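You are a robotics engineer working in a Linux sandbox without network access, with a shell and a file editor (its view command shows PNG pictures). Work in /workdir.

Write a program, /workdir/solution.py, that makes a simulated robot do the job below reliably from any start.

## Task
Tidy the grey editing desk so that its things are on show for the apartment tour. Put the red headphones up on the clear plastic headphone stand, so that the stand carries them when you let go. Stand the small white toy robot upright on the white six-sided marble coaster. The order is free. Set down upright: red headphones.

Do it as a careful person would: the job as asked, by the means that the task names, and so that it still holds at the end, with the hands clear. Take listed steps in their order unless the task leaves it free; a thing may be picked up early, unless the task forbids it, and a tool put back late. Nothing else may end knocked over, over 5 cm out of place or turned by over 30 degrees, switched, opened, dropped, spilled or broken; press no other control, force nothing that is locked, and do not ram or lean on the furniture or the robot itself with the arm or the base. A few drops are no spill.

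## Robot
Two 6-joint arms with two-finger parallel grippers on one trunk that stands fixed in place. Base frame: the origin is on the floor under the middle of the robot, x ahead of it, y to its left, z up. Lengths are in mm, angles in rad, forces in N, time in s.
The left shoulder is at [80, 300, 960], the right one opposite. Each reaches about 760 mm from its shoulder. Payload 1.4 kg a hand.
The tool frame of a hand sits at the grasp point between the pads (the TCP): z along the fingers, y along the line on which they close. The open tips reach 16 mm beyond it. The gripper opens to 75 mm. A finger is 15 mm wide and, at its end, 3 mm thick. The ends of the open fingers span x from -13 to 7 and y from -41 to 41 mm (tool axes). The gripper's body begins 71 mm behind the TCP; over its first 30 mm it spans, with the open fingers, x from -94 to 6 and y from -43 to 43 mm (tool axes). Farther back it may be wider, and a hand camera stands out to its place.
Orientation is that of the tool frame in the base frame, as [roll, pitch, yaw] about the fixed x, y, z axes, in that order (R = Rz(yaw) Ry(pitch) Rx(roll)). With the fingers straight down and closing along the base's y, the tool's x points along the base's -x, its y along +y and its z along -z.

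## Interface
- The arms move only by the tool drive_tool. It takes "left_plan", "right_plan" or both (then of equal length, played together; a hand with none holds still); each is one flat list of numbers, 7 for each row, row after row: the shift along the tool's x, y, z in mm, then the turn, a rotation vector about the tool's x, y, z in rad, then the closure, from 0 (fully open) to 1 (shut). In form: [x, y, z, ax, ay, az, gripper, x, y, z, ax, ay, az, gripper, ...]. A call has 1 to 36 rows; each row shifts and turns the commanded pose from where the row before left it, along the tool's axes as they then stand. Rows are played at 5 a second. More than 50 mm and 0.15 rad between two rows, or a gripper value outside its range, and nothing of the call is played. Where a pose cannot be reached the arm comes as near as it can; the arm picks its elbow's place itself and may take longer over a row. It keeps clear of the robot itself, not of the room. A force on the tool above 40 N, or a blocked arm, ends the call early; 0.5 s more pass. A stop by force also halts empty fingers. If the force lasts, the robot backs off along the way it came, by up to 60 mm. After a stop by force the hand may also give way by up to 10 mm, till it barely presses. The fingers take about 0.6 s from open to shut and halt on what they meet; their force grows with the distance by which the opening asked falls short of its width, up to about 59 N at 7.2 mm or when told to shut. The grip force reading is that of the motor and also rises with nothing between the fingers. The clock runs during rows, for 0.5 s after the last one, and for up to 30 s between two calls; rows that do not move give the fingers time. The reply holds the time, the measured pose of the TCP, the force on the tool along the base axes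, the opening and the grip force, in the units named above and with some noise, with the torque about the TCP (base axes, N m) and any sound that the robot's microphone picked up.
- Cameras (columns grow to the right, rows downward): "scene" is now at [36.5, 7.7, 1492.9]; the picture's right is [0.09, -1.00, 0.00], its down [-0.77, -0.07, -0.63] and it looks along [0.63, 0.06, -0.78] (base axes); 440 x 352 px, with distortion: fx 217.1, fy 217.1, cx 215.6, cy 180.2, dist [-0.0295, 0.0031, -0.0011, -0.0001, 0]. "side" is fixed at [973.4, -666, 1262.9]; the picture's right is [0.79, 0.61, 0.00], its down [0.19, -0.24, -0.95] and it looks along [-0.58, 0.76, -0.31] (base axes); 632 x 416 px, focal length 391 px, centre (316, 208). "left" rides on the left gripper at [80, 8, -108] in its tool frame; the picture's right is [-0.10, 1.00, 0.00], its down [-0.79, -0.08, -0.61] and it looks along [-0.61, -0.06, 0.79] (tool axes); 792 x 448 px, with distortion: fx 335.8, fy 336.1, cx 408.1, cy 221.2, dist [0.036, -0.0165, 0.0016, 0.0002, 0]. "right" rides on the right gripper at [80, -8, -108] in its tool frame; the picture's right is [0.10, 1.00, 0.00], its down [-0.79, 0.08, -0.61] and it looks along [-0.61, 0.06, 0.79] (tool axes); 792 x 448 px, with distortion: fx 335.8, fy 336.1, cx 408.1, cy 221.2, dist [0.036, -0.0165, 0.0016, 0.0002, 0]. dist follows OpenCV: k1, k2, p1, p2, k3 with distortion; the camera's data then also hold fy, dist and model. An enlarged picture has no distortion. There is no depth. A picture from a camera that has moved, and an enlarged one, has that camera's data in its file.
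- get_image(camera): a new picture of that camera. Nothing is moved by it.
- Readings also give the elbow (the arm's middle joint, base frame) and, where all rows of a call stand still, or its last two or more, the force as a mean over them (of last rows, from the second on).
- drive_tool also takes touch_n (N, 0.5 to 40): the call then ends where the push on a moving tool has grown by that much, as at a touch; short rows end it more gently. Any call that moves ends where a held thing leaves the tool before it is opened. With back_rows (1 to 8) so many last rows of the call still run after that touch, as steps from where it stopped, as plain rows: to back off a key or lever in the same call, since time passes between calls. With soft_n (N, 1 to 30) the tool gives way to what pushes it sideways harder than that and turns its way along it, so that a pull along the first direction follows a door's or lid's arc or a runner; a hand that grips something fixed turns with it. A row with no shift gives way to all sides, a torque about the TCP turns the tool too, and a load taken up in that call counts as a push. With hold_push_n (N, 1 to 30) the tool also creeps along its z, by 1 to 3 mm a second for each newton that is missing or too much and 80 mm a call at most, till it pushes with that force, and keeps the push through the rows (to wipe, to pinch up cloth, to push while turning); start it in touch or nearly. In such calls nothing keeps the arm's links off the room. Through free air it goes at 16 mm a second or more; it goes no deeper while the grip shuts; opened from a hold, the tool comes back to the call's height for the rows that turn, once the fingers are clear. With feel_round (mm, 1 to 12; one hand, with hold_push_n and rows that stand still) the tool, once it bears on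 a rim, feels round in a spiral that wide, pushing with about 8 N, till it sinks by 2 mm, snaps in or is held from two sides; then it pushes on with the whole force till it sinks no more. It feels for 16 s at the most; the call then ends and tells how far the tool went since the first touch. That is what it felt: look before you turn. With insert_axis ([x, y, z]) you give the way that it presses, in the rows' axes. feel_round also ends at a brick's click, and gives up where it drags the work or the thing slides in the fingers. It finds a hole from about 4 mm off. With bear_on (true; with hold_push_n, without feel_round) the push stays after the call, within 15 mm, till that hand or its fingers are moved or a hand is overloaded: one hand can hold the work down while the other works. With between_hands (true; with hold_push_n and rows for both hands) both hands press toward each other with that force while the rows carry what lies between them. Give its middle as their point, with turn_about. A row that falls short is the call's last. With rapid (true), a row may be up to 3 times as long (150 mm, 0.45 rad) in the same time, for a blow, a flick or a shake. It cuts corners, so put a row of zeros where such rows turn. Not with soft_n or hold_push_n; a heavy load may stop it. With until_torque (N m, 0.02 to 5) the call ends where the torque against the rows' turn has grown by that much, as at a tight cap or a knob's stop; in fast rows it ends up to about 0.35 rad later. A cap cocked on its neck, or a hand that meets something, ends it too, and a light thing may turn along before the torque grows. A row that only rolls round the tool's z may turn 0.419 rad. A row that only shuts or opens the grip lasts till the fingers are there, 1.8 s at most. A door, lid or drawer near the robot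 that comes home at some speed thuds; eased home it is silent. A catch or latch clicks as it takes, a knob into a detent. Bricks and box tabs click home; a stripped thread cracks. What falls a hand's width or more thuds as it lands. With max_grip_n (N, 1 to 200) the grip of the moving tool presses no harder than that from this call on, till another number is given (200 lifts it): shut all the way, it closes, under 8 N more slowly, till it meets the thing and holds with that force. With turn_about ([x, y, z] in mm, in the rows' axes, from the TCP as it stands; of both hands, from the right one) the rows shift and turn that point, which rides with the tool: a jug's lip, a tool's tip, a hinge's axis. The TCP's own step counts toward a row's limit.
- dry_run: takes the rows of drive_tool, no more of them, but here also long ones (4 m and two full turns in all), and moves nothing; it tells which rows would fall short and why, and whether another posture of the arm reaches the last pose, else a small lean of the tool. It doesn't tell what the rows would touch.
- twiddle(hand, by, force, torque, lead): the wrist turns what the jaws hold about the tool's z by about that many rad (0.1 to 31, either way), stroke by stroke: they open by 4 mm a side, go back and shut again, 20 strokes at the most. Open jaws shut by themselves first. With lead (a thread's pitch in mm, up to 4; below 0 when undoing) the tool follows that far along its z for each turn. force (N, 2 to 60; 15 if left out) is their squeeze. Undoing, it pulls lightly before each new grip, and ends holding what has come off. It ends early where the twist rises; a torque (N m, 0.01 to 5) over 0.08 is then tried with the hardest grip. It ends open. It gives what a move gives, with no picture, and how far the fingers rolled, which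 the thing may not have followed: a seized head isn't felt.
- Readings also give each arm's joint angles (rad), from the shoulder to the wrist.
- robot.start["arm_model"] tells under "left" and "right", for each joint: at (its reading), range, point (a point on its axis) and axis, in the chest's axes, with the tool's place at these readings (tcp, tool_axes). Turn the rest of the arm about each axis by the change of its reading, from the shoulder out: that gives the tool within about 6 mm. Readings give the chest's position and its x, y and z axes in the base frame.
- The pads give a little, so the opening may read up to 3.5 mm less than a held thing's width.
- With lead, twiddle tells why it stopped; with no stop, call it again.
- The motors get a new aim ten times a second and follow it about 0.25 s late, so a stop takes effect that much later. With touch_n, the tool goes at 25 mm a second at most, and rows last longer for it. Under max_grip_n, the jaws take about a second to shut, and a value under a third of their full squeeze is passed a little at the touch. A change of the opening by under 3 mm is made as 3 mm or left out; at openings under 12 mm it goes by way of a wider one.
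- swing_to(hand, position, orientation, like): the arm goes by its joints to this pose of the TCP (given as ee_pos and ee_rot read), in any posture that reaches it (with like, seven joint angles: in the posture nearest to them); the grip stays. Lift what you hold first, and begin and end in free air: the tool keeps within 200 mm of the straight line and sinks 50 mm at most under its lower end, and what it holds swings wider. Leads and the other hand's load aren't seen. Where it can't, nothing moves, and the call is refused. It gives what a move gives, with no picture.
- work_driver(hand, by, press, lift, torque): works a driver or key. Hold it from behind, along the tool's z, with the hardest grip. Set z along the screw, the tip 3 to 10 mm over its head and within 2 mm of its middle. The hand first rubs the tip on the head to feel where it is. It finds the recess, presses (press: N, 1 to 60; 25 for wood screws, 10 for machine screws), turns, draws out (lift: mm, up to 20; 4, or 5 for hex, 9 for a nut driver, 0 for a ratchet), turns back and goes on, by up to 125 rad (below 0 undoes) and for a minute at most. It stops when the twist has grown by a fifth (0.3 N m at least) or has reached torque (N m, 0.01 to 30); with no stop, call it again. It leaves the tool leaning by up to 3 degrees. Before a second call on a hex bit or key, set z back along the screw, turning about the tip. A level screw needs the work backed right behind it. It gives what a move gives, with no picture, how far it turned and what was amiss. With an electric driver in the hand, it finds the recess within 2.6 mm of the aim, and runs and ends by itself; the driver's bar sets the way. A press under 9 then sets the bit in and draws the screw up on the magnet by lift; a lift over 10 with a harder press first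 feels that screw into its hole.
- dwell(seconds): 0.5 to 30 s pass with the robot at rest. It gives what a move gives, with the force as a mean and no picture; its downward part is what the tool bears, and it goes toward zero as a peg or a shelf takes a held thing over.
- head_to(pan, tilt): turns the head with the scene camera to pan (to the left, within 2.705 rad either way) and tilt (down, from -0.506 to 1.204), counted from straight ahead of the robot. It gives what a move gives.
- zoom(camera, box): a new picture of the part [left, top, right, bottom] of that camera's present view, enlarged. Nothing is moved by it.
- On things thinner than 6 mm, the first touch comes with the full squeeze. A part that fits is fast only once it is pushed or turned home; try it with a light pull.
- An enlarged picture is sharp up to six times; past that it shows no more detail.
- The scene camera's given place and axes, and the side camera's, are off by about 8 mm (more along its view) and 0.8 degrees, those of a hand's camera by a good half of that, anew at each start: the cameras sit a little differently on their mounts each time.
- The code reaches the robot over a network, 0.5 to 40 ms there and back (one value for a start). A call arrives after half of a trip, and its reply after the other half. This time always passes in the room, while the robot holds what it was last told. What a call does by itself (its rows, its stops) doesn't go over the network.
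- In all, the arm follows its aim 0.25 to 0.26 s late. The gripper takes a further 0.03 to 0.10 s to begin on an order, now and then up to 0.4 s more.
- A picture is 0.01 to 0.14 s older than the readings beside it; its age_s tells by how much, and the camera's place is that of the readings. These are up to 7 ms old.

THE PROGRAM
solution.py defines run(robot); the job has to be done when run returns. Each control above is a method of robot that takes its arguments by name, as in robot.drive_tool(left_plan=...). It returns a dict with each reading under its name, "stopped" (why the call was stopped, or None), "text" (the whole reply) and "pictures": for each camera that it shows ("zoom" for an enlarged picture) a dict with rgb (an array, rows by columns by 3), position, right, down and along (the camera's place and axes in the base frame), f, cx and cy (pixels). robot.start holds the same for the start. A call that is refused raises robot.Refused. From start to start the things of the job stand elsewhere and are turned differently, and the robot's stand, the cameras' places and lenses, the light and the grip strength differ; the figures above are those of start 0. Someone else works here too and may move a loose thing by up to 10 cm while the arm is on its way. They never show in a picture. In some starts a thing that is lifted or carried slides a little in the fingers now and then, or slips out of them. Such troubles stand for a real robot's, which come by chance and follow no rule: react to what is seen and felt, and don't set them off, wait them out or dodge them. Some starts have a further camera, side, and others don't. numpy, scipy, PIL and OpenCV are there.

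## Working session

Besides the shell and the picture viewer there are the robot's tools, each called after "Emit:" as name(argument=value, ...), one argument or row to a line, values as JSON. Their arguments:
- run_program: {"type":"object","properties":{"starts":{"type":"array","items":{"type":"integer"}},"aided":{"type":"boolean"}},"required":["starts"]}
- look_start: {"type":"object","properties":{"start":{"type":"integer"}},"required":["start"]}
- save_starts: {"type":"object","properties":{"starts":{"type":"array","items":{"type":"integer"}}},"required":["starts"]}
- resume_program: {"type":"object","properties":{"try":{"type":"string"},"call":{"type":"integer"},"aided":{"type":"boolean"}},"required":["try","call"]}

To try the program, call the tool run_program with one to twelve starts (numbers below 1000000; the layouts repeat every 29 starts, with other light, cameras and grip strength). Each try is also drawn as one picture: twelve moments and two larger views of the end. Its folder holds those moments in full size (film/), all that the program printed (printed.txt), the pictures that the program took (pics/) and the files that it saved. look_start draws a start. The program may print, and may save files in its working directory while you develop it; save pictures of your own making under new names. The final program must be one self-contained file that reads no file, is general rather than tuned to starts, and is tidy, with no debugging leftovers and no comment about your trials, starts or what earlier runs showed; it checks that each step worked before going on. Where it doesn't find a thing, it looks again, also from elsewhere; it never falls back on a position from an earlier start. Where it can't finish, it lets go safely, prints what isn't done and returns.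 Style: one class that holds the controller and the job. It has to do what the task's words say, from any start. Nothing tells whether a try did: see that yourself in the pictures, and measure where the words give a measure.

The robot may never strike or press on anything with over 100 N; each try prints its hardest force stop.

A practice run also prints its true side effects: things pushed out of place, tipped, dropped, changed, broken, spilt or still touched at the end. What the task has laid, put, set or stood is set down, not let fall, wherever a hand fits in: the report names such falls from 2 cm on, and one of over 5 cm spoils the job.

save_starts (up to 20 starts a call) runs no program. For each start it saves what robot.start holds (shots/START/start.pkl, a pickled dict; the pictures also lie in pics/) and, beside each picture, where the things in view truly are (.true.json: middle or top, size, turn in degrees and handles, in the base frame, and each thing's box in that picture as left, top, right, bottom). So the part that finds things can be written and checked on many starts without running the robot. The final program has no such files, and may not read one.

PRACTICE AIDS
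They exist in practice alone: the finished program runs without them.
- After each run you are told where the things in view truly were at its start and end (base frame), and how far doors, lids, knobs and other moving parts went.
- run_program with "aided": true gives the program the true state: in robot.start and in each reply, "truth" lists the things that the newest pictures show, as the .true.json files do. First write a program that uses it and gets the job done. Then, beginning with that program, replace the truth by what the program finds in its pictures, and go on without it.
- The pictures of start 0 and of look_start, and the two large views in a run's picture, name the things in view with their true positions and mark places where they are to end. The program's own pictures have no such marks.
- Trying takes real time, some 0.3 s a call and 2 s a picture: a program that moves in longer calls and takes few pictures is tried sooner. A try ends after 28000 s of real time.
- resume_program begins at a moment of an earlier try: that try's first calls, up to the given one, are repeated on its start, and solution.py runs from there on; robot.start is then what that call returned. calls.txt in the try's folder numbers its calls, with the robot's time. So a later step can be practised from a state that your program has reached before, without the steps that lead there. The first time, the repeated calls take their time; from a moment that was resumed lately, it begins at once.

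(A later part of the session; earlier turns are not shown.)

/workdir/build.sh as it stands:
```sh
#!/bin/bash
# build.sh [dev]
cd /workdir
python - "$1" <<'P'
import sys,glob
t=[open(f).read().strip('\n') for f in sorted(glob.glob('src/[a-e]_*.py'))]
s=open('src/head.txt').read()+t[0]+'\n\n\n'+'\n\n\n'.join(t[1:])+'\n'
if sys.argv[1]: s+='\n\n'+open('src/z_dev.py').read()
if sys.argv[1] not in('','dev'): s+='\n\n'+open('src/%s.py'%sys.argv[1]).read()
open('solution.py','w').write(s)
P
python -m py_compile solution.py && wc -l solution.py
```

Emit:
run_program(
  starts=[301,302,303,304,305,306,307,308,309,310,311,312],
)

```text
start 301: the program ran to its end; ended at 94 s after 100 calls; force stops 0; side effects: none; picture: runs/025_start301/film.png
truly, at the start (base frame, mm): red headphones middle [460.0, 63.0, 794.0], turned 45.0 degrees; headphone stand middle [744.0, -250.0, 880.0], turned 101.0 degrees; toy robot middle [709.0, 207.0, 917.0], turned -93.0 degrees; marble coaster middle [619.0, -107.0, 765.0], turned -34.0 degrees; video cable middle [426.0, 469.0, 763.0]; wide video plug middle [308.0, 451.0, 764.0], turned -148.0 degrees; charging cable middle [616.0, 341.0, 763.0]; left monitor middle [392.0, 615.0, 935.0], turned -26.0 degrees; left monitor screen middle [383.0, 599.0, 1080.0], turned to -0.0 degrees (shut -2.0, open 18.0); left desk drawer middle [139.0, 447.0, 683.0], slid to 0.0 (shut 0.0, open 300.0); right monitor middle [779.0, 228.0, 935.0], turned -66.0 degrees; right desk drawer middle [595.0, -9.0, 683.0], slid to 0.0 (shut 0.0, open 180.0); left white drawer middle [228.0, 672.0, 792.0], slid to 0.0 (shut 0.0, open 180.0); right monitor screen middle [762.0, 221.0, 1080.0], turned to -0.0 degrees (shut -2.0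, open 18.0); printer power button middle [829.0, -356.0, 777.0], slid to -0.0 (shut 0.0, open 2.0)
truly, at the end (base frame, mm): red headphones middle [743.0, -249.0, 905.0], turned 81.0 degrees; headphone stand middle [744.0, -250.0, 880.0], turned 101.0 degrees; toy robot middle [623.0, -109.0, 819.0], turned -129.0 degrees; marble coaster middle [619.0, -107.0, 765.0], turned -34.0 degrees; wide video plug middle [308.0, 451.0, 764.0], turned -148.0 degrees; memory stick middle [244.0, 565.0, 864.0], turned -41.0 degrees; left monitor screen middle [383.0, 599.0, 1080.0], turned to -0.0 degrees (shut -2.0, open 18.0); left monitor middle [392.0, 615.0, 935.0], turned -26.0 degrees; charging cable middle [616.0, 341.0, 763.0]; left desk drawer middle [139.0, 447.0, 683.0], slid to 0.0 (shut 0.0, open 300.0); left white drawer middle [228.0, 672.0, 792.0], slid to 0.0 (shut 0.0, open 180.0)
truly, parts that move: left monitor screen turns from -2 (shut) to 18 (open) degrees: -0 at the start, -0 to -0 on the way, -0 at the end; left desk drawer slides from 0 (shut) to 300 (open) mm: 0 at the start, 0 to 0 on the way, 0 at the end; right desk drawer slides from 0 (shut) to 180 (open) mm: 0 at the start, 0 to 0 on the way, 0 at the end; left white drawer slides from 0 (shut) to 180 (open) mm: 0 at the start, 0 to 0 on the way, 0 at the end; right monitor screen turns from -2 (shut) to 18 (open) degrees: -0 at the start, -0.1 to -0 on the way, -0.1 at the end; printer power button slides from 0 (shut) to 2 (open) mm: -0 at the start, -0 to -0 on the way, -0 at the end; left monitor power button slides from 0 (shut) to 2 (open) mm: -0 at the start, -0 to -0 on the way, -0 at the end; right white drawer slides from 0 (shut) to 180 (open) mm: 0 at the start, 0 to 0 on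 the way, 0 at the end
Done: the headphones on the stand.
Done: the toy on the coaster.

start 302: the program ran to its end; ended at 97 s after 104 calls; force stops 0; side effects: none; picture: runs/025_start302/film.png
truly, at the start (base frame, mm): red headphones middle [425.0, 28.0, 794.0], turned 45.0 degrees; headphone stand middle [757.0, -217.0, 880.0], turned -36.0 degrees; toy robot middle [674.0, 172.0, 917.0], turned -93.0 degrees; marble coaster middle [571.0, -125.0, 765.0], turned -7.0 degrees; power adapter middle [472.0, 348.0, 771.0], turned 125.0 degrees; video cable middle [390.0, 434.0, 763.0]; wide video plug middle [273.0, 416.0, 764.0], turned -148.0 degrees; left monitor middle [356.0, 580.0, 935.0], turned -26.0 degrees; memory stick middle [208.0, 530.0, 864.0], turned -41.0 degrees; left monitor screen middle [347.0, 563.0, 1080.0], turned to -0.0 degrees (shut -2.0, open 18.0); right desk drawer middle [560.0, -45.0, 683.0], slid to 0.0 (shut 0.0, open 180.0); right monitor middle [744.0, 192.0, 935.0], turned -66.0 degrees; left desk drawer middle [104.0, 411.0, 683.0], slid to 0.0 (shut 0.0, open 300.0); right monitor screen middle [726.0, 186.0, 1080.0], turned to -0.0 degrees (shut -2.0, open 18.0); left white drawer middle [192.0, 637.0, 792.0], slid to 0.0 (shut 0.0, open 180.0); card reader middle [192.0, 656.0, 868.0], turned -57.0 degrees
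truly, at the end (base frame, mm): red headphones middle [749.0, -218.0, 904.0], turned 93.0 degrees; headphone stand middle [757.0, -217.0, 880.0], turned -36.0 degrees; toy robot middle [571.0, -125.0, 819.0], turned -141.0 degrees; marble coaster middle [571.0, -125.0, 765.0], turned -7.0 degrees; wide video plug middle [273.0, 416.0, 764.0], turned -148.0 degrees; video cable middle [390.0, 434.0, 763.0]; power adapter middle [472.0, 348.0, 771.0], turned 125.0 degrees; left monitor screen middle [347.0, 563.0, 1080.0], turned to -0.0 degrees (shut -2.0, open 18.0); memory stick middle [208.0, 530.0, 864.0], turned -41.0 degrees; left monitor middle [356.0, 580.0, 935.0], turned -26.0 degrees; charging cable middle [580.0, 306.0, 763.0]; card reader middle [192.0, 656.0, 868.0], turned -57.0 degrees; left desk drawer middle [104.0, 411.0, 683.0], slid to 0.0 (shut 0.0, open 300.0); left white drawer middle [192.0, 637.0, 792.0], slid to 0.0 (shut 0.0, open 180.0); right monitor screen middle [726.0, 186.0, 1080.0], turned to -0.1 degrees (shut -2.0, open 18.0); right desk drawer middle [560.0, -45.0, 683.0], slid to 0.0 (shut 0.0, open 180.0)
truly, parts that move: left monitor screen turns from -2 (shut) to 18 (open) degrees: -0 at the start, -0 to -0 on the way, -0 at the end; right desk drawer slides from 0 (shut) to 180 (open) mm: 0 at the start, 0 to 0 on the way, 0 at the end; left desk drawer slides from 0 (shut) to 300 (open) mm: 0 at the start, 0 to 0 on the way, 0 at the end; right monitor screen turns from -2 (shut) to 18 (open) degrees: -0 at the start, -0.1 to -0 on the way, -0.1 at the end; left white drawer slides from 0 (shut) to 180 (open) mm: 0 at the start, 0 to 0 on the way, 0 at the end; left monitor power button slides from 0 (shut) to 2 (open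) mm: -0 at the start, -0 to -0 on the way, -0 at the end; right white drawer slides from 0 (shut) to 180 (open) mm: 0 at the start, 0 to 0 on the way, 0 at the end; right monitor power button slides from 0 (shut) to 2 (open) mm: -0 at the start, -0 to -0 on the way, -0 at the end
Done: the headphones on the stand.
Done: the toy on the coaster.

start 303: the program ran to its end; ended at 92 s after 98 calls; force stops 0; side effects: none; picture: runs/025_start303/film.png
truly, at the start (base frame, mm): red headphones middle [425.0, 28.0, 794.0], turned 45.0 degrees; headphone stand middle [711.0, -250.0, 880.0], turned 104.0 degrees; toy robot middle [674.0, 172.0, 917.0], turned -93.0 degrees; marble coaster middle [624.0, -105.0, 765.0], turned 52.0 degrees; video cable middle [390.0, 434.0, 763.0]; wide video plug middle [273.0, 416.0, 764.0], turned -148.0 degrees; left monitor middle [356.0, 580.0, 935.0], turned -26.0 degrees; memory stick middle [208.0, 530.0, 864.0], turned -41.0 degrees; left monitor screen middle [347.0, 563.0, 1080.0], turned to -0.0 degrees (shut -2.0, open 18.0); right desk drawer middle [560.0, -45.0, 683.0], slid to 0.0 (shut 0.0, open 180.0); right monitor middle [744.0, 192.0, 935.0], turned -66.0 degrees; right monitor screen middle [726.0, 186.0, 1080.0], turned to -0.0 degrees (shut -2.0, open 18.0); printer print button middle [769.0, -416.0, 777.0], slid to -0.0 (shut 0.0, open 2.0); left white drawer middle [192.0, 637.0, 792.0], slid to 0.0 (shut 0.0, open 180.0); card reader middle [192.0, 656.0, 868.0], turned -57.0 degrees; printer power button middle [794.0, -391.0, 777.0], slid to -0.0 (shut 0.0, open 2.0)
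truly, at the end (base frame, mm): red headphones middle [712.0, -249.0, 905.0], turned 80.0 degrees; headphone stand middle [711.0, -250.0, 880.0], turned 104.0 degrees; toy robot middle [631.0, -106.0, 819.0], turned -132.0 degrees; marble coaster middle [624.0, -105.0, 765.0], turned 52.0 degrees; wide video plug middle [273.0, 416.0, 764.0], turned -148.0 degrees; left monitor screen middle [347.0, 563.0, 1080.0], turned to -0.0 degrees (shut -2.0, open 18.0); memory stick middle [208.0, 530.0, 864.0], turned -41.0 degrees; left monitor middle [356.0, 580.0, 935.0], turned -26.0 degrees; charging cable middle [580.0, 306.0, 763.0]; card reader middle [192.0, 656.0, 868.0], turned -57.0 degrees; left white drawer middle [192.0, 637.0, 792.0], slid to 0.0 (shut 0.0, open 180.0); right monitor screen middle [726.0, 186.0, 1080.0], turned to -0.1 degrees (shut -2.0, open 18.0); right desk drawer middle [560.0, -45.0, 683.0], slid to 0.0 (shut 0.0, open 180.0); right monitor middle [744.0, 192.0, 935.0], turned -66.0 degrees
truly, parts that move: left monitor screen turns from -2 (shut) to 18 (open) degrees: -0 at the start, -0 to -0 on the way, -0 at the end; right desk drawer slides from 0 (shut) to 180 (open) mm: 0 at the start, 0 to 0 on the way, 0 at the end; right monitor screen turns from -2 (shut) to 18 (open) degrees: -0 at the start, -0.1 to -0 on the way, -0.1 at the end; printer print button slides from 0 (shut) to 2 (open) mm: -0 at the start, -0 to -0 on the way, -0 at the end; left white drawer slides from 0 (shut) to 180 (open) mm: 0 at the start, 0 to 0 on the way, 0 at the end; printer power button slides from 0 (shut) to 2 (open) mm: -0 at the start, -0 to -0 on the way, -0 at the end; left monitor power button slides from 0 (shut) to 2 (open) mm: -0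 at the start, -0 to -0 on the way, -0 at the end; right white drawer slides from 0 (shut) to 180 (open) mm: 0 at the start, 0 to 0 on the way, 0 at the end
Done: the headphones on the stand.
Done: the toy on the coaster.

start 304: the program ran to its end; ended at 97 s after 101 calls; force stops 0; side effects: none; picture: runs/025_start304/film.png
truly, at the start (base frame, mm): red headphones middle [425.0, 28.0, 794.0], turned 45.0 degrees; headphone stand middle [618.0, -242.0, 880.0], turned -24.0 degrees; toy robot middle [674.0, 172.0, 917.0], turned -93.0 degrees; marble coaster middle [673.0, -92.0, 765.0], turned -12.0 degrees; video cable middle [390.0, 434.0, 763.0]; wide video plug middle [273.0, 416.0, 764.0], turned -148.0 degrees; charging cable middle [580.0, 306.0, 763.0]; left monitor middle [356.0, 580.0, 935.0], turned -26.0 degrees; memory stick middle [208.0, 530.0, 864.0], turned -41.0 degrees; left monitor screen middle [347.0, 563.0, 1080.0], turned to -0.0 degrees (shut -2.0, open 18.0); right desk drawer middle [560.0, -45.0, 683.0], slid to 0.0 (shut 0.0, open 180.0); right monitor middle [744.0, 192.0, 935.0], turned -66.0 degrees; right monitor screen middle [726.0, 186.0, 1080.0], turned to -0.0 degrees (shut -2.0, open 18.0); left white drawer middle [192.0, 637.0, 792.0], slid to 0.0 (shut 0.0, open 180.0); card reader middle [192.0, 656.0, 868.0], turned -57.0 degrees; right white drawer middle [759.0, 70.0, 792.0], slid to 0.0 (shut 0.0, open 180.0)
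truly, at the end (base frame, mm): red headphones middle [616.0, -241.0, 904.0], turned 91.0 degrees; headphone stand middle [618.0, -242.0, 880.0], turned -24.0 degrees; toy robot middle [675.0, -90.0, 819.0], turned -132.0 degrees; marble coaster middle [673.0, -92.0, 765.0], turned -12.0 degrees; wide video plug middle [273.0, 416.0, 764.0], turned -148.0 degrees; video cable middle [390.0, 434.0, 763.0]; left monitor screen middle [347.0, 563.0, 1080.0], turned to -0.0 degrees (shut -2.0, open 18.0); memory stick middle [208.0, 530.0, 864.0], turned -41.0 degrees; left monitor middle [356.0, 580.0, 935.0], turned -26.0 degrees; charging cable middle [580.0, 306.0, 763.0]; card reader middle [192.0, 656.0, 868.0], turned -57.0 degrees; left white drawer middle [192.0, 637.0, 792.0], slid to 0.0 (shut 0.0, open 180.0); right monitor screen middle [726.0, 186.0, 1080.0], turned to -0.1 degrees (shut -2.0, open 18.0); right desk drawer middle [560.0, -45.0, 683.0], slid to 0.0 (shut 0.0, open 180.0)
truly, parts that move: left monitor screen turns from -2 (shut) to 18 (open) degrees: -0 at the start, -0 to -0 on the way, -0 at the end; right desk drawer slides from 0 (shut) to 180 (open) mm: 0 at the start, 0 to 0 on the way, 0 at the end; right monitor screen turns from -2 (shut) to 18 (open) degrees: -0 at the start, -0.1 to -0 on the way, -0.1 at the end; left white drawer slides from 0 (shut) to 180 (open) mm: 0 at the start, 0 to 0 on the way, 0 at the end; right white drawer slides from 0 (shut) to 180 (open) mm: 0 at the start, 0 to 0 on the way, 0 at the end; left monitor power button slides from 0 (shut) to 2 (open) mm: -0 at the start, -0 to -0 on the way, -0 at the end; right monitor power button slides from 0 (shut) to 2 (open) mm: -0 at the start, -0 to -0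 on the way, -0 at the end; printer print button slides from 0 (shut) to 2 (open) mm: -0 at the start, -0 to -0 on the way, -0 at the end
Done: the headphones on the stand.
Done: the toy on the coaster.

start 305: the program ran to its end; ended at 464 s after 430 calls; force stops 0; side effects: none; picture: runs/025_start305/film.png
truly, at the start (base frame, mm): red headphones middle [460.0, 63.0, 794.0], turned 45.0 degrees; headphone stand middle [733.0, -235.0, 880.0], turned 45.0 degrees; toy robot middle [709.0, 207.0, 917.0], turned -93.0 degrees; marble coaster middle [652.0, -95.0, 765.0], turned -134.0 degrees; power adapter middle [507.0, 384.0, 771.0], turned 125.0 degrees; wide video plug middle [378.0, 467.0, 764.0], turned 144.0 degrees; video cable middle [426.0, 469.0, 763.0]; wide video plug middle [308.0, 451.0, 764.0], turned -148.0 degrees; memory stick middle [244.0, 565.0, 864.0], turned -41.0 degrees; left monitor middle [392.0, 615.0, 935.0], turned -26.0 degrees; left monitor screen middle [383.0, 599.0, 1080.0], turned to -0.0 degrees (shut -2.0, open 18.0); left desk drawer middle [139.0, 447.0, 683.0], slid to 0.0 (shut 0.0, open 300.0); right monitor middle [779.0, 228.0, 935.0], turned -66.0 degrees; right desk drawer middle [595.0, -9.0, 683.0], slid to 0.0 (shut 0.0, open 180.0); left white drawer middle [228.0, 672.0, 792.0], slid to 0.0 (shut 0.0, open 180.0); right monitor screen middle [762.0, 221.0, 1080.0], turned to -0.0 degrees (shut -2.0, open 18.0)
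truly, at the end (base frame, mm): red headphones middle [420.0, 121.0, 794.0], turned 30.0 degrees; headphone stand middle [731.0, -239.0, 880.0], turned 45.0 degrees; toy robot middle [654.0, -98.0, 819.0], turned -61.0 degrees; marble coaster middle [652.0, -95.0, 765.0], turned -134.0 degrees; wide video plug middle [308.0, 451.0, 764.0], turned -148.0 degrees; wide video plug middle [378.0, 467.0, 764.0], turned 144.0 degrees; video cable middle [426.0, 469.0, 763.0]; memory stick middle [244.0, 565.0, 864.0], turned -41.0 degrees; power adapter middle [507.0, 384.0, 771.0], turned 125.0 degrees; left monitor screen middle [383.0, 599.0, 1080.0], turned to -0.0 degrees (shut -2.0, open 18.0); right desk drawer middle [595.0, -9.0, 683.0], slid to 0.0 (shut 0.0, open 180.0); left monitor middle [392.0, 615.0, 935.0], turned -26.0 degrees; charging cable middle [616.0, 341.0, 763.0]; left desk drawer middle [139.0, 447.0, 683.0], slid to 0.0 (shut 0.0, open 300.0); card reader middle [228.0, 692.0, 868.0], turned -57.0 degrees; left white drawer middle [228.0, 672.0, 792.0], slid to 0.0 (shut 0.0, open 180.0)
truly, parts that move: left monitor screen turns from -2 (shut) to 18 (open) degrees: -0 at the start, -0 to -0 on the way, -0 at the end; left desk drawer slides from 0 (shut) to 300 (open) mm: 0 at the start, 0 to 0 on the way, 0 at the end; right desk drawer slides from 0 (shut) to 180 (open) mm: 0 at the start, 0 to 0 on the way, 0 at the end; left white drawer slides from 0 (shut) to 180 (open) mm: 0 at the start, 0 to 0 on the way, 0 at the end; right monitor screen turns from -2 (shut) to 18 (open) degrees: -0 at the start, -0.1 to -0 on the way, -0.1 at the end; printer print button slides from 0 (shut) to 2 (open) mm: -0 at the start, -0 to -0 on the way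, -0 at the end; left monitor power button slides from 0 (shut) to 2 (open) mm: -0 at the start, -0 to -0 on the way, -0 at the end; right white drawer slides from 0 (shut) to 180 (open) mm: 0 at the start, 0 to 0 on the way, 0 at the end
Setback: the headphones slipped out of the fingers.
Setback: the headphones slipped out of the fingers.
Setback: the headphones slipped out of the fingers.
Setback: the toy slipped out of the fingers.
Setback: the band does not lie on the stand.
Setback: the headphones don't line up with the stand.
Setback: the right arm was stopped: stopped in row 2 (right hand): the arm was blocked; the commanded pose is now the measured one.
Setback: the hand's camera misses the headphones.
Setback: the hand's camera misses the headphones.
Setback: the hand's camera misses the headphones.
Setback: the right arm finds no free way.
Setback: the right arm finds no free way.
Setback: the right arm finds no free way.
Setback: the right arm finds no free way.
Setback: the right arm finds no free way.
Setback: the right arm finds no free way.
Not done: the headphones on the stand.
Not done: the toy on the coaster.

start 306: the program ran to its end; ended at 100 s after 99 calls; force stops 0; side effects: none; picture: runs/025_start306/film.png
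truly, at the start (base frame, mm): red headphones middle [425.0, 28.0, 794.0], turned 45.0 degrees; headphone stand middle [754.0, -190.0, 880.0], turned 141.0 degrees; toy robot middle [674.0, 172.0, 917.0], turned -93.0 degrees; marble coaster middle [626.0, -66.0, 765.0], turned -58.0 degrees; video cable middle [390.0, 434.0, 763.0]; wide video plug middle [273.0, 416.0, 764.0], turned -148.0 degrees; left monitor middle [356.0, 580.0, 935.0], turned -26.0 degrees; memory stick middle [208.0, 530.0, 864.0], turned -41.0 degrees; left monitor screen middle [347.0, 563.0, 1080.0], turned to -0.0 degrees (shut -2.0, open 18.0); right desk drawer middle [560.0, -45.0, 683.0], slid to 0.0 (shut 0.0, open 180.0); right monitor middle [744.0, 192.0, 935.0], turned -66.0 degrees; left desk drawer middle [104.0, 411.0, 683.0], slid to 0.0 (shut 0.0, open 300.0); right monitor screen middle [726.0, 186.0, 1080.0], turned to -0.0 degrees (shut -2.0, open 18.0); left white drawer middle [192.0, 637.0, 792.0], slid to 0.0 (shut 0.0, open 180.0); card reader middle [192.0, 656.0, 868.0], turned -57.0 degrees; right white drawer middle [759.0, 70.0, 792.0], slid to 0.0 (shut 0.0, open 180.0)
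truly, at the end (base frame, mm): red headphones middle [754.0, -190.0, 905.0], turned 102.0 degrees; headphone stand middle [754.0, -190.0, 880.0], turned 141.0 degrees; toy robot middle [630.0, -68.0, 819.0], turned -130.0 degrees; marble coaster middle [626.0, -66.0, 765.0], turned -58.0 degrees; wide video plug middle [273.0, 416.0, 764.0], turned -148.0 degrees; video cable middle [390.0, 434.0, 763.0]; left monitor screen middle [347.0, 563.0, 1080.0], turned to -0.0 degrees (shut -2.0, open 18.0); memory stick middle [208.0, 530.0, 864.0], turned -41.0 degrees; left monitor middle [356.0, 580.0, 935.0], turned -26.0 degrees; charging cable middle [580.0, 306.0, 763.0]; card reader middle [192.0, 656.0, 868.0], turned -57.0 degrees; left desk drawer middle [104.0, 411.0, 683.0], slid to 0.0 (shut 0.0, open 300.0); left white drawer middle [192.0, 637.0, 792.0], slid to 0.0 (shut 0.0, open 180.0); right monitor screen middle [726.0, 186.0, 1080.0], turned to -0.1 degrees (shut -2.0, open 18.0); right desk drawer middle [560.0, -45.0, 683.0], slid to 0.0 (shut 0.0, open 180.0)
truly, parts that move: left monitor screen turns from -2 (shut) to 18 (open) degrees: -0 at the start, -0 to -0 on the way, -0 at the end; right desk drawer slides from 0 (shut) to 180 (open) mm: 0 at the start, 0 to 0 on the way, 0 at the end; left desk drawer slides from 0 (shut) to 300 (open) mm: 0 at the start, 0 to 0 on the way, 0 at the end; right monitor screen turns from -2 (shut) to 18 (open) degrees: -0 at the start, -0.1 to -0 on the way, -0.1 at the end; left white drawer slides from 0 (shut) to 180 (open) mm: 0 at the start, 0 to 0 on the way, 0 at the end; right white drawer slides from 0 (shut) to 180 (open) mm: 0 at the start, 0 to 0 on the way, 0 at the end; left monitor power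 button slides from 0 (shut) to 2 (open) mm: -0 at the start, -0 to -0 on the way, -0 at the end; right monitor power button slides from 0 (shut) to 2 (open) mm: -0 at the start, -0 to -0 on the way, -0 at the end
Done: the headphones on the stand.
Done: the toy on the coaster.

start 307: the program ran to its end; ended at 99 s after 99 calls; force stops 0; side effects: none; picture: runs/025_start307/film.png
truly, at the start (base frame, mm): red headphones middle [460.0, -7.0, 794.0], turned 45.0 degrees; headphone stand middle [754.0, -236.0, 880.0], turned 27.0 degrees; toy robot middle [709.0, 136.0, 917.0], turned -93.0 degrees; marble coaster middle [581.0, -183.0, 765.0], turned 127.0 degrees; wide video plug middle [308.0, 380.0, 764.0], turned -148.0 degrees; left monitor middle [392.0, 544.0, 935.0], turned -26.0 degrees; memory stick middle [244.0, 495.0, 864.0], turned -41.0 degrees; charging cable middle [616.0, 270.0, 763.0]; left monitor screen middle [383.0, 528.0, 1080.0], turned to -0.0 degrees (shut -2.0, open 18.0); left desk drawer middle [139.0, 376.0, 683.0], slid to 0.0 (shut 0.0, open 300.0); left white drawer middle [228.0, 601.0, 792.0], slid to 0.0 (shut 0.0, open 180.0); right desk drawer middle [595.0, -80.0, 683.0], slid to 0.0 (shut 0.0, open 180.0); card reader middle [228.0, 621.0, 868.0], turned -57.0 degrees; right monitor middle [779.0, 157.0, 935.0], turned -66.0 degrees; right monitor screen middle [762.0, 150.0, 1080.0], turned to -0.0 degrees (shut -2.0, open 18.0)
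truly, at the end (base frame, mm): red headphones middle [753.0, -236.0, 904.0], turned 90.0 degrees; headphone stand middle [754.0, -236.0, 880.0], turned 27.0 degrees; toy robot middle [586.0, -184.0, 819.0], turned -142.0 degrees; marble coaster middle [581.0, -183.0, 765.0], turned 127.0 degrees; wide video plug middle [308.0, 380.0, 764.0], turned -148.0 degrees; memory stick middle [244.0, 495.0, 864.0], turned -41.0 degrees; left monitor screen middle [383.0, 528.0, 1080.0], turned to -0.0 degrees (shut -2.0, open 18.0); left monitor middle [392.0, 544.0, 935.0], turned -26.0 degrees; card reader middle [228.0, 621.0, 868.0], turned -57.0 degrees; left white drawer middle [228.0, 601.0, 792.0], slid to 0.0 (shut 0.0, open 180.0); left desk drawer middle [139.0, 376.0, 683.0], slid to 0.0 (shut 0.0, open 300.0); charging cable middle [616.0, 270.0, 763.0]; right desk drawer middle [595.0, -80.0, 683.0], slid to 0.0 (shut 0.0, open 180.0)
truly, parts that move: left monitor screen turns from -2 (shut) to 18 (open) degrees: -0 at the start, -0 to -0 on the way, -0 at the end; left desk drawer slides from 0 (shut) to 300 (open) mm: 0 at the start, 0 to 0 on the way, 0 at the end; left white drawer slides from 0 (shut) to 180 (open) mm: 0 at the start, 0 to 0 on the way, 0 at the end; right desk drawer slides from 0 (shut) to 180 (open) mm: 0 at the start, 0 to 0 on the way, 0 at the end; right monitor screen turns from -2 (shut) to 18 (open) degrees: -0 at the start, -0.1 to -0 on the way, -0.1 at the end; left monitor power button slides from 0 (shut) to 2 (open) mm: -0 at the start, -0 to -0 on the way, -0 at the end; right white drawer slides from 0 (shut) to 180 (open) mm: 0 at the start, 0 to 0 on the way, 0 at the end; right monitor power button slides from 0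 (shut) to 2 (open) mm: -0 at the start, -0 to -0 on the way, -0 at the end
Done: the headphones on the stand.
Done: the toy on the coaster.

start 308: the program ran to its end; ended at 99 s after 106 calls; force stops 0; side effects: none; picture: runs/025_start308/film.png
truly, at the start (base frame, mm): red headphones middle [425.0, 28.0, 794.0], turned 45.0 degrees; headphone stand middle [692.0, -216.0, 880.0], turned -22.0 degrees; toy robot middle [674.0, 172.0, 917.0], turned -93.0 degrees; marble coaster middle [588.0, -102.0, 765.0], turned -127.0 degrees; video cable middle [390.0, 434.0, 763.0]; wide video plug middle [273.0, 416.0, 764.0], turned -148.0 degrees; left monitor middle [356.0, 580.0, 935.0], turned -26.0 degrees; memory stick middle [208.0, 530.0, 864.0], turned -41.0 degrees; left monitor screen middle [347.0, 563.0, 1080.0], turned to -0.0 degrees (shut -2.0, open 18.0); right desk drawer middle [560.0, -45.0, 683.0], slid to 0.0 (shut 0.0, open 180.0); right monitor middle [744.0, 192.0, 935.0], turned -66.0 degrees; right monitor screen middle [726.0, 186.0, 1080.0], turned to -0.0 degrees (shut -2.0, open 18.0); left white drawer middle [192.0, 637.0, 792.0], slid to 0.0 (shut 0.0, open 180.0); card reader middle [192.0, 656.0, 868.0], turned -57.0 degrees; right white drawer middle [759.0, 70.0, 792.0], slid to 0.0 (shut 0.0, open 180.0)
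truly, at the end (base frame, mm): red headphones middle [684.0, -214.0, 904.0], turned 92.0 degrees; headphone stand middle [692.0, -216.0, 880.0], turned -22.0 degrees; toy robot middle [588.0, -101.0, 819.0], turned -138.0 degrees; marble coaster middle [588.0, -102.0, 765.0], turned -127.0 degrees; wide video plug middle [273.0, 416.0, 764.0], turned -148.0 degrees; left monitor screen middle [347.0, 563.0, 1080.0], turned to -0.0 degrees (shut -2.0, open 18.0); memory stick middle [208.0, 530.0, 864.0], turned -41.0 degrees; left monitor middle [356.0, 580.0, 935.0], turned -26.0 degrees; charging cable middle [580.0, 306.0, 763.0]; card reader middle [192.0, 656.0, 868.0], turned -57.0 degrees; left white drawer middle [192.0, 637.0, 792.0], slid to 0.0 (shut 0.0, open 180.0); right monitor screen middle [726.0, 186.0, 1080.0], turned to -0.1 degrees (shut -2.0, open 18.0); right desk drawer middle [560.0, -45.0, 683.0], slid to 0.0 (shut 0.0, open 180.0)
truly, parts that move: left monitor screen turns from -2 (shut) to 18 (open) degrees: -0 at the start, -0 to -0 on the way, -0 at the end; right desk drawer slides from 0 (shut) to 180 (open) mm: 0 at the start, 0 to 0 on the way, 0 at the end; right monitor screen turns from -2 (shut) to 18 (open) degrees: -0 at the start, -0.1 to -0 on the way, -0.1 at the end; left white drawer slides from 0 (shut) to 180 (open) mm: 0 at the start, 0 to 0 on the way, 0 at the end; right white drawer slides from 0 (shut) to 180 (open) mm: 0 at the start, 0 to 0 on the way, 0 at the end; left monitor power button slides from 0 (shut) to 2 (open) mm: -0 at the start, -0 to -0 on the way, -0 at the end; right monitor power button slides from 0 (shut) to 2 (open) mm: -0 at the start, -0 to -0 on the way, -0 at the end; printer print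 button slides from 0 (shut) to 2 (open) mm: -0 at the start, -0 to -0 on the way, -0 at the end
Done: the headphones on the stand.
Done: the toy on the coaster.

start 309: the program ran to its end; ended at 140 s after 130 calls; force stops 0; side effects: none; picture: runs/025_start309/film.png
truly, at the start (base frame, mm): red headphones middle [460.0, -7.0, 794.0], turned 45.0 degrees; headphone stand middle [757.0, -323.0, 880.0], turned 64.0 degrees; toy robot middle [709.0, 136.0, 917.0], turned -93.0 degrees; marble coaster middle [694.0, -150.0, 765.0], turned 177.0 degrees; wide video plug middle [308.0, 380.0, 764.0], turned -148.0 degrees; left monitor middle [392.0, 544.0, 935.0], turned -26.0 degrees; charging cable middle [616.0, 270.0, 763.0]; left monitor screen middle [383.0, 528.0, 1080.0], turned to -0.0 degrees (shut -2.0, open 18.0); left desk drawer middle [139.0, 376.0, 683.0], slid to 0.0 (shut 0.0, open 300.0); right desk drawer middle [595.0, -80.0, 683.0], slid to 0.0 (shut 0.0, open 180.0); left white drawer middle [228.0, 601.0, 792.0], slid to 0.0 (shut 0.0, open 180.0); right monitor middle [779.0, 157.0, 935.0], turned -66.0 degrees; right monitor screen middle [762.0, 150.0, 1080.0], turned to -0.0 degrees (shut -2.0, open 18.0)
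truly, at the end (base frame, mm): red headphones middle [756.0, -324.0, 905.0], turned 83.0 degrees; headphone stand middle [757.0, -323.0, 880.0], turned 64.0 degrees; toy robot middle [698.0, -154.0, 819.0], turned -71.0 degrees; marble coaster middle [694.0, -150.0, 765.0], turned 177.0 degrees; memory stick middle [244.0, 495.0, 864.0], turned -41.0 degrees; wide video plug middle [308.0, 380.0, 764.0], turned -148.0 degrees; left monitor screen middle [383.0, 528.0, 1080.0], turned to -0.0 degrees (shut -2.0, open 18.0); left monitor middle [392.0, 544.0, 935.0], turned -26.0 degrees; left white drawer middle [228.0, 601.0, 792.0], slid to 0.0 (shut 0.0, open 180.0); left desk drawer middle [139.0, 376.0, 683.0], slid to 0.0 (shut 0.0, open 300.0); charging cable middle [616.0, 270.0, 763.0]; right desk drawer middle [595.0, -80.0, 683.0], slid to 0.0 (shut 0.0, open 180.0)
truly, parts that move: left monitor screen turns from -2 (shut) to 18 (open) degrees: -0 at the start, -0 to -0 on the way, -0 at the end; left desk drawer slides from 0 (shut) to 300 (open) mm: 0 at the start, 0 to 0 on the way, 0 at the end; right desk drawer slides from 0 (shut) to 180 (open) mm: 0 at the start, 0 to 0 on the way, 0 at the end; left white drawer slides from 0 (shut) to 180 (open) mm: 0 at the start, 0 to 0 on the way, 0 at the end; right monitor screen turns from -2 (shut) to 18 (open) degrees: -0 at the start, -0.1 to -0 on the way, -0.1 at the end; left monitor power button slides from 0 (shut) to 2 (open) mm: -0 at the start, -0 to -0 on the way, -0 at the end; right white drawer slides from 0 (shut) to 180 (open) mm: 0 at the start, 0 to 0 on the way, 0 at the end; right monitor power button slides from 0 (shut) to 2 (open) mm: -0 at the start, -0 to -0 on the way, -0 at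 the end
Done: the headphones on the stand.
Done: the toy on the coaster.

start 310: the program ran to its end; ended at 102 s after 102 calls; force stops 0; side effects: none; picture: runs/025_start310/film.png
truly, at the start (base frame, mm): red headphones middle [460.0, -7.0, 794.0], turned 45.0 degrees; headphone stand middle [797.0, -272.0, 880.0], turned -171.0 degrees; toy robot middle [709.0, 136.0, 917.0], turned -93.0 degrees; marble coaster middle [640.0, -185.0, 765.0], turned 124.0 degrees; wide video plug middle [308.0, 380.0, 764.0], turned -148.0 degrees; left monitor middle [392.0, 544.0, 935.0], turned -26.0 degrees; charging cable middle [616.0, 270.0, 763.0]; left monitor screen middle [383.0, 528.0, 1080.0], turned to -0.0 degrees (shut -2.0, open 18.0); left desk drawer middle [139.0, 376.0, 683.0], slid to 0.0 (shut 0.0, open 300.0); left white drawer middle [228.0, 601.0, 792.0], slid to 0.0 (shut 0.0, open 180.0); right desk drawer middle [595.0, -80.0, 683.0], slid to 0.0 (shut 0.0, open 180.0); right monitor middle [779.0, 157.0, 935.0], turned -66.0 degrees; right monitor screen middle [762.0, 150.0, 1080.0], turned to -0.0 degrees (shut -2.0, open 18.0)
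truly, at the end (base frame, mm): red headphones middle [794.0, -272.0, 904.0], turned 86.0 degrees; headphone stand middle [797.0, -272.0, 880.0], turned -171.0 degrees; toy robot middle [632.0, -179.0, 819.0], turned -139.0 degrees; marble coaster middle [640.0, -185.0, 765.0], turned 124.0 degrees; memory stick middle [244.0, 495.0, 864.0], turned -41.0 degrees; wide video plug middle [308.0, 380.0, 764.0], turned -148.0 degrees; left monitor screen middle [383.0, 528.0, 1080.0], turned to -0.0 degrees (shut -2.0, open 18.0); left monitor middle [392.0, 544.0, 935.0], turned -26.0 degrees; card reader middle [228.0, 621.0, 868.0], turned -57.0 degrees; left white drawer middle [228.0, 601.0, 792.0], slid to 0.0 (shut 0.0, open 180.0); left desk drawer middle [139.0, 376.0, 683.0], slid to 0.0 (shut 0.0, open 300.0); charging cable middle [616.0, 270.0, 763.0]; right desk drawer middle [595.0, -80.0, 683.0], slid to 0.0 (shut 0.0, open 180.0)
truly, parts that move: left monitor screen turns from -2 (shut) to 18 (open) degrees: -0 at the start, -0 to -0 on the way, -0 at the end; left desk drawer slides from 0 (shut) to 300 (open) mm: 0 at the start, 0 to 0 on the way, 0 at the end; left white drawer slides from 0 (shut) to 180 (open) mm: 0 at the start, 0 to 0 on the way, 0 at the end; right desk drawer slides from 0 (shut) to 180 (open) mm: 0 at the start, 0 to 0 on the way, 0 at the end; right monitor screen turns from -2 (shut) to 18 (open) degrees: -0 at the start, -0.1 to -0 on the way, -0.1 at the end; left monitor power button slides from 0 (shut) to 2 (open) mm: -0 at the start, -0 to -0 on the way, -0 at the end; right white drawer slides from 0 (shut) to 180 (open) mm: 0 at the start, 0 to 0 on the way, 0 at the end; right monitor power button slides from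 0 (shut) to 2 (open) mm: -0 at the start, -0 to -0 on the way, -0 at the end
Done: the headphones on the stand.
Done: the toy on the coaster.

start 311: the program ran to its end; ended at 102 s after 107 calls; force stops 0; side effects: none; picture: runs/025_start311/film.png
truly, at the start (base frame, mm): red headphones middle [460.0, -7.0, 794.0], turned 45.0 degrees; headphone stand middle [717.0, -287.0, 880.0], turned 172.0 degrees; toy robot middle [709.0, 136.0, 917.0], turned -93.0 degrees; marble coaster middle [581.0, -151.0, 765.0], turned -107.0 degrees; wide video plug middle [308.0, 380.0, 764.0], turned -148.0 degrees; left monitor middle [392.0, 544.0, 935.0], turned -26.0 degrees; charging cable middle [616.0, 270.0, 763.0]; left monitor screen middle [383.0, 528.0, 1080.0], turned to -0.0 degrees (shut -2.0, open 18.0); left desk drawer middle [139.0, 376.0, 683.0], slid to 0.0 (shut 0.0, open 300.0); left white drawer middle [228.0, 601.0, 792.0], slid to 0.0 (shut 0.0, open 180.0); right desk drawer middle [595.0, -80.0, 683.0], slid to 0.0 (shut 0.0, open 180.0); right monitor middle [779.0, 157.0, 935.0], turned -66.0 degrees; right monitor screen middle [762.0, 150.0, 1080.0], turned to -0.0 degrees (shut -2.0, open 18.0)
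truly, at the end (base frame, mm): red headphones middle [717.0, -288.0, 904.0], turned 89.0 degrees; headphone stand middle [717.0, -287.0, 880.0], turned 172.0 degrees; toy robot middle [582.0, -148.0, 819.0], turned -142.0 degrees; marble coaster middle [581.0, -151.0, 765.0], turned -107.0 degrees; wide video plug middle [308.0, 380.0, 764.0], turned -148.0 degrees; memory stick middle [244.0, 495.0, 864.0], turned -41.0 degrees; left monitor screen middle [383.0, 528.0, 1080.0], turned to -0.0 degrees (shut -2.0, open 18.0); left monitor middle [392.0, 544.0, 935.0], turned -26.0 degrees; left white drawer middle [228.0, 601.0, 792.0], slid to 0.0 (shut 0.0, open 180.0); left desk drawer middle [139.0, 376.0, 683.0], slid to 0.0 (shut 0.0, open 300.0); charging cable middle [616.0, 270.0, 763.0]; right desk drawer middle [595.0, -80.0, 683.0], slid to 0.0 (shut 0.0, open 180.0)
truly, parts that move: left monitor screen turns from -2 (shut) to 18 (open) degrees: -0 at the start, -0 to -0 on the way, -0 at the end; left desk drawer slides from 0 (shut) to 300 (open) mm: 0 at the start, 0 to 0 on the way, 0 at the end; left white drawer slides from 0 (shut) to 180 (open) mm: 0 at the start, 0 to 0 on the way, 0 at the end; right desk drawer slides from 0 (shut) to 180 (open) mm: 0 at the start, 0 to 0 on the way, 0 at the end; right monitor screen turns from -2 (shut) to 18 (open) degrees: -0 at the start, -0.1 to -0 on the way, -0.1 at the end; left monitor power button slides from 0 (shut) to 2 (open) mm: -0 at the start, -0 to -0 on the way, -0 at the end; right white drawer slides from 0 (shut) to 180 (open) mm: 0 at the start, 0 to 0 on the way, 0 at the end; right monitor power button slides from 0 (shut) to 2 (open) mm: -0 at the start, -0 to -0 on the way, -0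 at the end
Done: the headphones on the stand.
Done: the toy on the coaster.

start 312: the program ran to its end; ended at 106 s after 107 calls; force stops 0; side effects: none; picture: runs/025_start312/film.png
truly, at the start (base frame, mm): red headphones middle [495.0, 28.0, 794.0], turned 45.0 degrees; headphone stand middle [742.0, -312.0, 880.0], turned -89.0 degrees; toy robot middle [745.0, 172.0, 917.0], turned -93.0 degrees; marble coaster middle [670.0, -122.0, 765.0], turned -74.0 degrees; wide video plug middle [344.0, 416.0, 764.0], turned -148.0 degrees; video cable middle [461.0, 434.0, 763.0]; left monitor middle [427.0, 580.0, 935.0], turned -26.0 degrees; charging cable middle [651.0, 306.0, 763.0]; left desk drawer middle [175.0, 411.0, 683.0], slid to 0.0 (shut 0.0, open 300.0); left monitor screen middle [418.0, 563.0, 1080.0], turned to -0.0 degrees (shut -2.0, open 18.0); left white drawer middle [263.0, 637.0, 792.0], slid to 0.0 (shut 0.0, open 180.0); card reader middle [263.0, 656.0, 868.0], turned -57.0 degrees; plug adapter middle [193.0, 631.0, 863.0], turned -20.0 degrees; right desk drawer middle [631.0, -45.0, 683.0], slid to 0.0 (shut 0.0, open 180.0); right monitor middle [815.0, 192.0, 935.0], turned -66.0 degrees
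truly, at the end (base frame, mm): red headphones middle [739.0, -312.0, 905.0], turned 82.0 degrees; headphone stand middle [742.0, -312.0, 880.0], turned -89.0 degrees; toy robot middle [673.0, -125.0, 819.0], turned -130.0 degrees; marble coaster middle [670.0, -122.0, 765.0], turned -74.0 degrees; wide video plug middle [344.0, 416.0, 764.0], turned -148.0 degrees; memory stick middle [279.0, 530.0, 864.0], turned -41.0 degrees; left monitor screen middle [418.0, 563.0, 1080.0], turned to -0.0 degrees (shut -2.0, open 18.0); left monitor middle [427.0, 580.0, 935.0], turned -26.0 degrees; left desk drawer middle [175.0, 411.0, 683.0], slid to 0.0 (shut 0.0, open 300.0); card reader middle [263.0, 656.0, 868.0], turned -57.0 degrees; left white drawer middle [263.0, 637.0, 792.0], slid to 0.0 (shut 0.0, open 180.0); charging cable middle [651.0, 306.0, 763.0]
truly, parts that move: left desk drawer slides from 0 (shut) to 300 (open) mm: 0 at the start, 0 to 0 on the way, 0 at the end; left monitor screen turns from -2 (shut) to 18 (open) degrees: -0 at the start, -0 to -0 on the way, -0 at the end; left white drawer slides from 0 (shut) to 180 (open) mm: 0 at the start, 0 to 0 on the way, 0 at the end; right desk drawer slides from 0 (shut) to 180 (open) mm: 0 at the start, 0 to 0 on the way, 0 at the end; left monitor power button slides from 0 (shut) to 2 (open) mm: -0 at the start, -0 to -0 on the way, -0 at the end; right white drawer slides from 0 (shut) to 180 (open) mm: 0 at the start, 0 to 0 on the way, 0 at the end; right monitor power button slides from 0 (shut) to 2 (open) mm: -0 at the start, -0 to -0 on the way, -0 at the end; printer print button slides from 0 (shut) to 2 (open) mm: -0 at the start, -0 to -0 on the way, -0 at the end
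Done: the headphones on the stand.
Done: the toy on the coaster.
```

View /workdir/runs/025_start305/film.png

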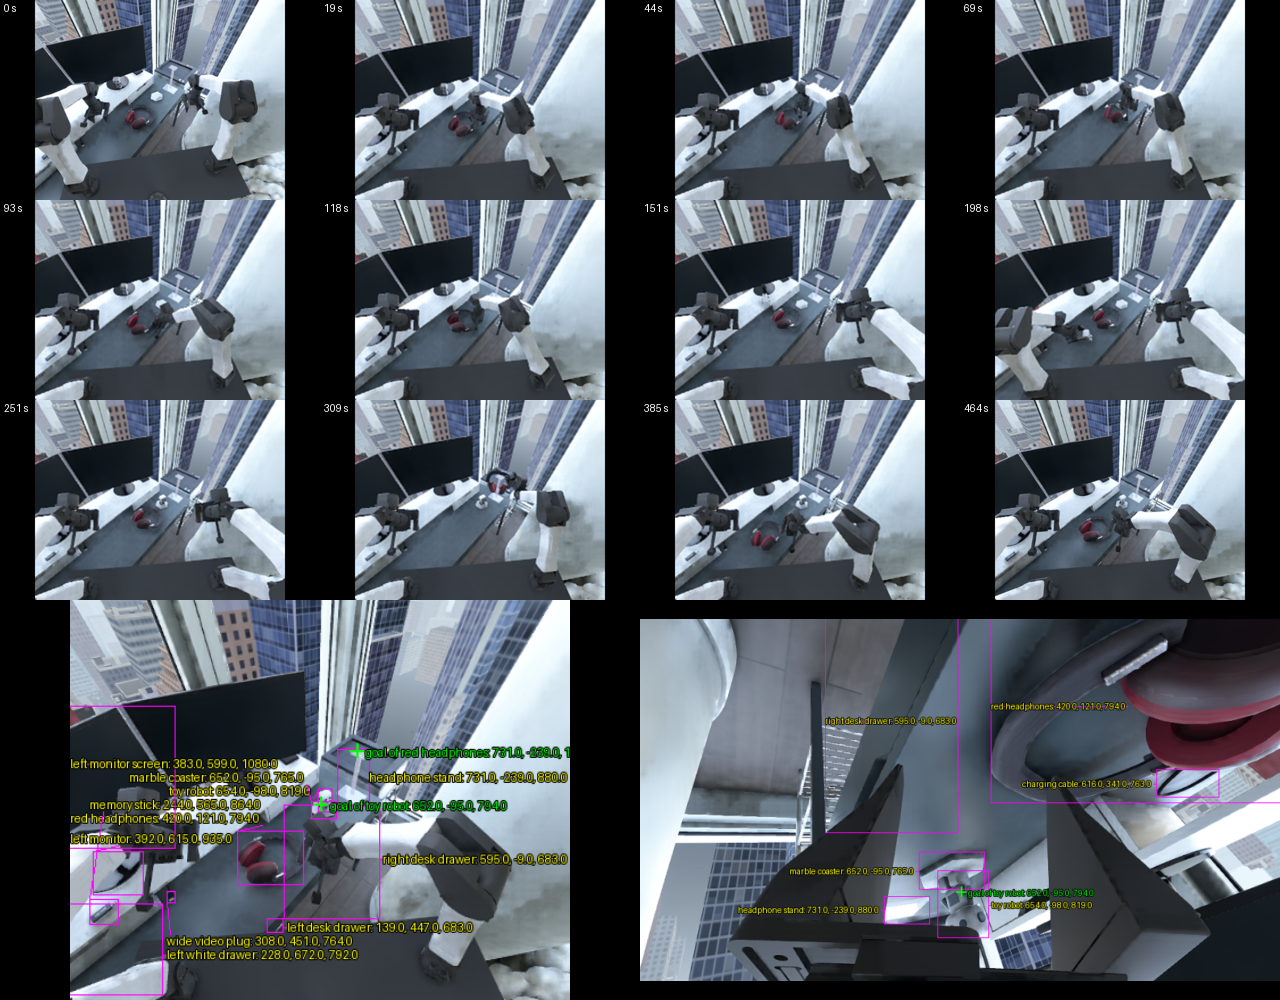

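```bash
cd /workdir && ls runs/025_start305 && head -5 runs/025_start305/calls.txt && cat runs/025_start305/printed.txt | head -30; ls runs/025_start305/pics | wc -l; ./build.sh dev
```

```text
calls.txt
film
film.png
pics
printed.txt
solution.py
1 2.4 s drive_tool
2 4.7 s drive_tool
3 5.7 s head_to
4 5.7 s get_image
5 6.7 s zoom
Setback: the headphones slipped out of the fingers.
Setback: the headphones slipped out of the fingers.
Setback: the headphones slipped out of the fingers.
Setback: the toy slipped out of the fingers.
Setback: the band does not lie on the stand.
Setback: the headphones don't line up with the stand.
Setback: the right arm was stopped: stopped in row 2 (right hand): the arm was blocked; the commanded pose is now the measured one.
Setback: the hand's camera misses the headphones.
Setback: the hand's camera misses the headphones.
Setback: the hand's camera misses the headphones.
Setback: the right arm finds no free way.
Setback: the right arm finds no free way.
Setback: the right arm finds no free way.
Setback: the right arm finds no free way.
Setback: the right arm finds no free way.
Setback: the right arm finds no free way.
Not done: the headphones on the stand.
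Not done: the toy on the coaster.
392
1481 solution.py
```

Emit:
run_program(
  starts=[305],
  aided=true,
)

```text
start 305: the program ran to its end; ended at 162 s after 162 calls; force stops 0; side effects: none; picture: runs/026_start305/film.png
truly, at the start (base frame, mm): red headphones middle [460.0, 63.0, 794.0], turned 45.0 degrees; headphone stand middle [733.0, -235.0, 880.0], turned 45.0 degrees; toy robot middle [709.0, 207.0, 917.0], turned -93.0 degrees; marble coaster middle [652.0, -95.0, 765.0], turned -134.0 degrees; power adapter middle [507.0, 384.0, 771.0], turned 125.0 degrees; wide video plug middle [378.0, 467.0, 764.0], turned 144.0 degrees; video cable middle [426.0, 469.0, 763.0]; wide video plug middle [308.0, 451.0, 764.0], turned -148.0 degrees; memory stick middle [244.0, 565.0, 864.0], turned -41.0 degrees; left monitor middle [392.0, 615.0, 935.0], turned -26.0 degrees; left monitor screen middle [383.0, 599.0, 1080.0], turned to -0.0 degrees (shut -2.0, open 18.0); left desk drawer middle [139.0, 447.0, 683.0], slid to 0.0 (shut 0.0, open 300.0); right monitor middle [779.0, 228.0, 935.0], turned -66.0 degrees; right desk drawer middle [595.0, -9.0, 683.0], slid to 0.0 (shut 0.0, open 180.0); left white drawer middle [228.0, 672.0, 792.0], slid to 0.0 (shut 0.0, open 180.0); right monitor screen middle [762.0, 221.0, 1080.0], turned to -0.0 degrees (shut -2.0, open 18.0)
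truly, at the end (base frame, mm): red headphones middle [733.0, -235.0, 905.0], turned 82.0 degrees; headphone stand middle [733.0, -235.0, 880.0], turned 45.0 degrees; toy robot middle [649.0, -92.0, 819.0], turned -132.0 degrees; marble coaster middle [652.0, -95.0, 765.0], turned -134.0 degrees; wide video plug middle [308.0, 451.0, 764.0], turned -148.0 degrees; wide video plug middle [378.0, 467.0, 764.0], turned 144.0 degrees; video cable middle [426.0, 469.0, 763.0]; power adapter middle [507.0, 384.0, 771.0], turned 125.0 degrees; memory stick middle [244.0, 565.0, 864.0], turned -41.0 degrees; left monitor screen middle [383.0, 599.0, 1080.0], turned to -0.0 degrees (shut -2.0, open 18.0); left monitor middle [392.0, 615.0, 935.0], turned -26.0 degrees; charging cable middle [616.0, 341.0, 763.0]; left desk drawer middle [139.0, 447.0, 683.0], slid to 0.0 (shut 0.0, open 300.0); card reader middle [228.0, 692.0, 868.0], turned -57.0 degrees; left white drawer middle [228.0, 672.0, 792.0], slid to 0.0 (shut 0.0, open 180.0)
truly, parts that move: left monitor screen turns from -2 (shut) to 18 (open) degrees: -0 at the start, -0 to -0 on the way, -0 at the end; left desk drawer slides from 0 (shut) to 300 (open) mm: 0 at the start, 0 to 0 on the way, 0 at the end; right desk drawer slides from 0 (shut) to 180 (open) mm: 0 at the start, 0 to 0 on the way, 0 at the end; left white drawer slides from 0 (shut) to 180 (open) mm: 0 at the start, 0 to 0 on the way, 0 at the end; right monitor screen turns from -2 (shut) to 18 (open) degrees: -0 at the start, -0.1 to -0 on the way, -0.1 at the end; printer print button slides from 0 (shut) to 2 (open) mm: -0 at the start, -0 to -0 on the way, -0 at the end; left monitor power button slides from 0 (shut) to 2 (open) mm: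 -0 at the start, -0 to -0 on the way, -0 at the end; right white drawer slides from 0 (shut) to 180 (open) mm: 0 at the start, 0 to 0 on the way, 0 at the end
Setback: the headphones slipped out of the fingers.
Done: the headphones on the stand.
Done: the toy on the coaster.
calls 162 cpu 31
```

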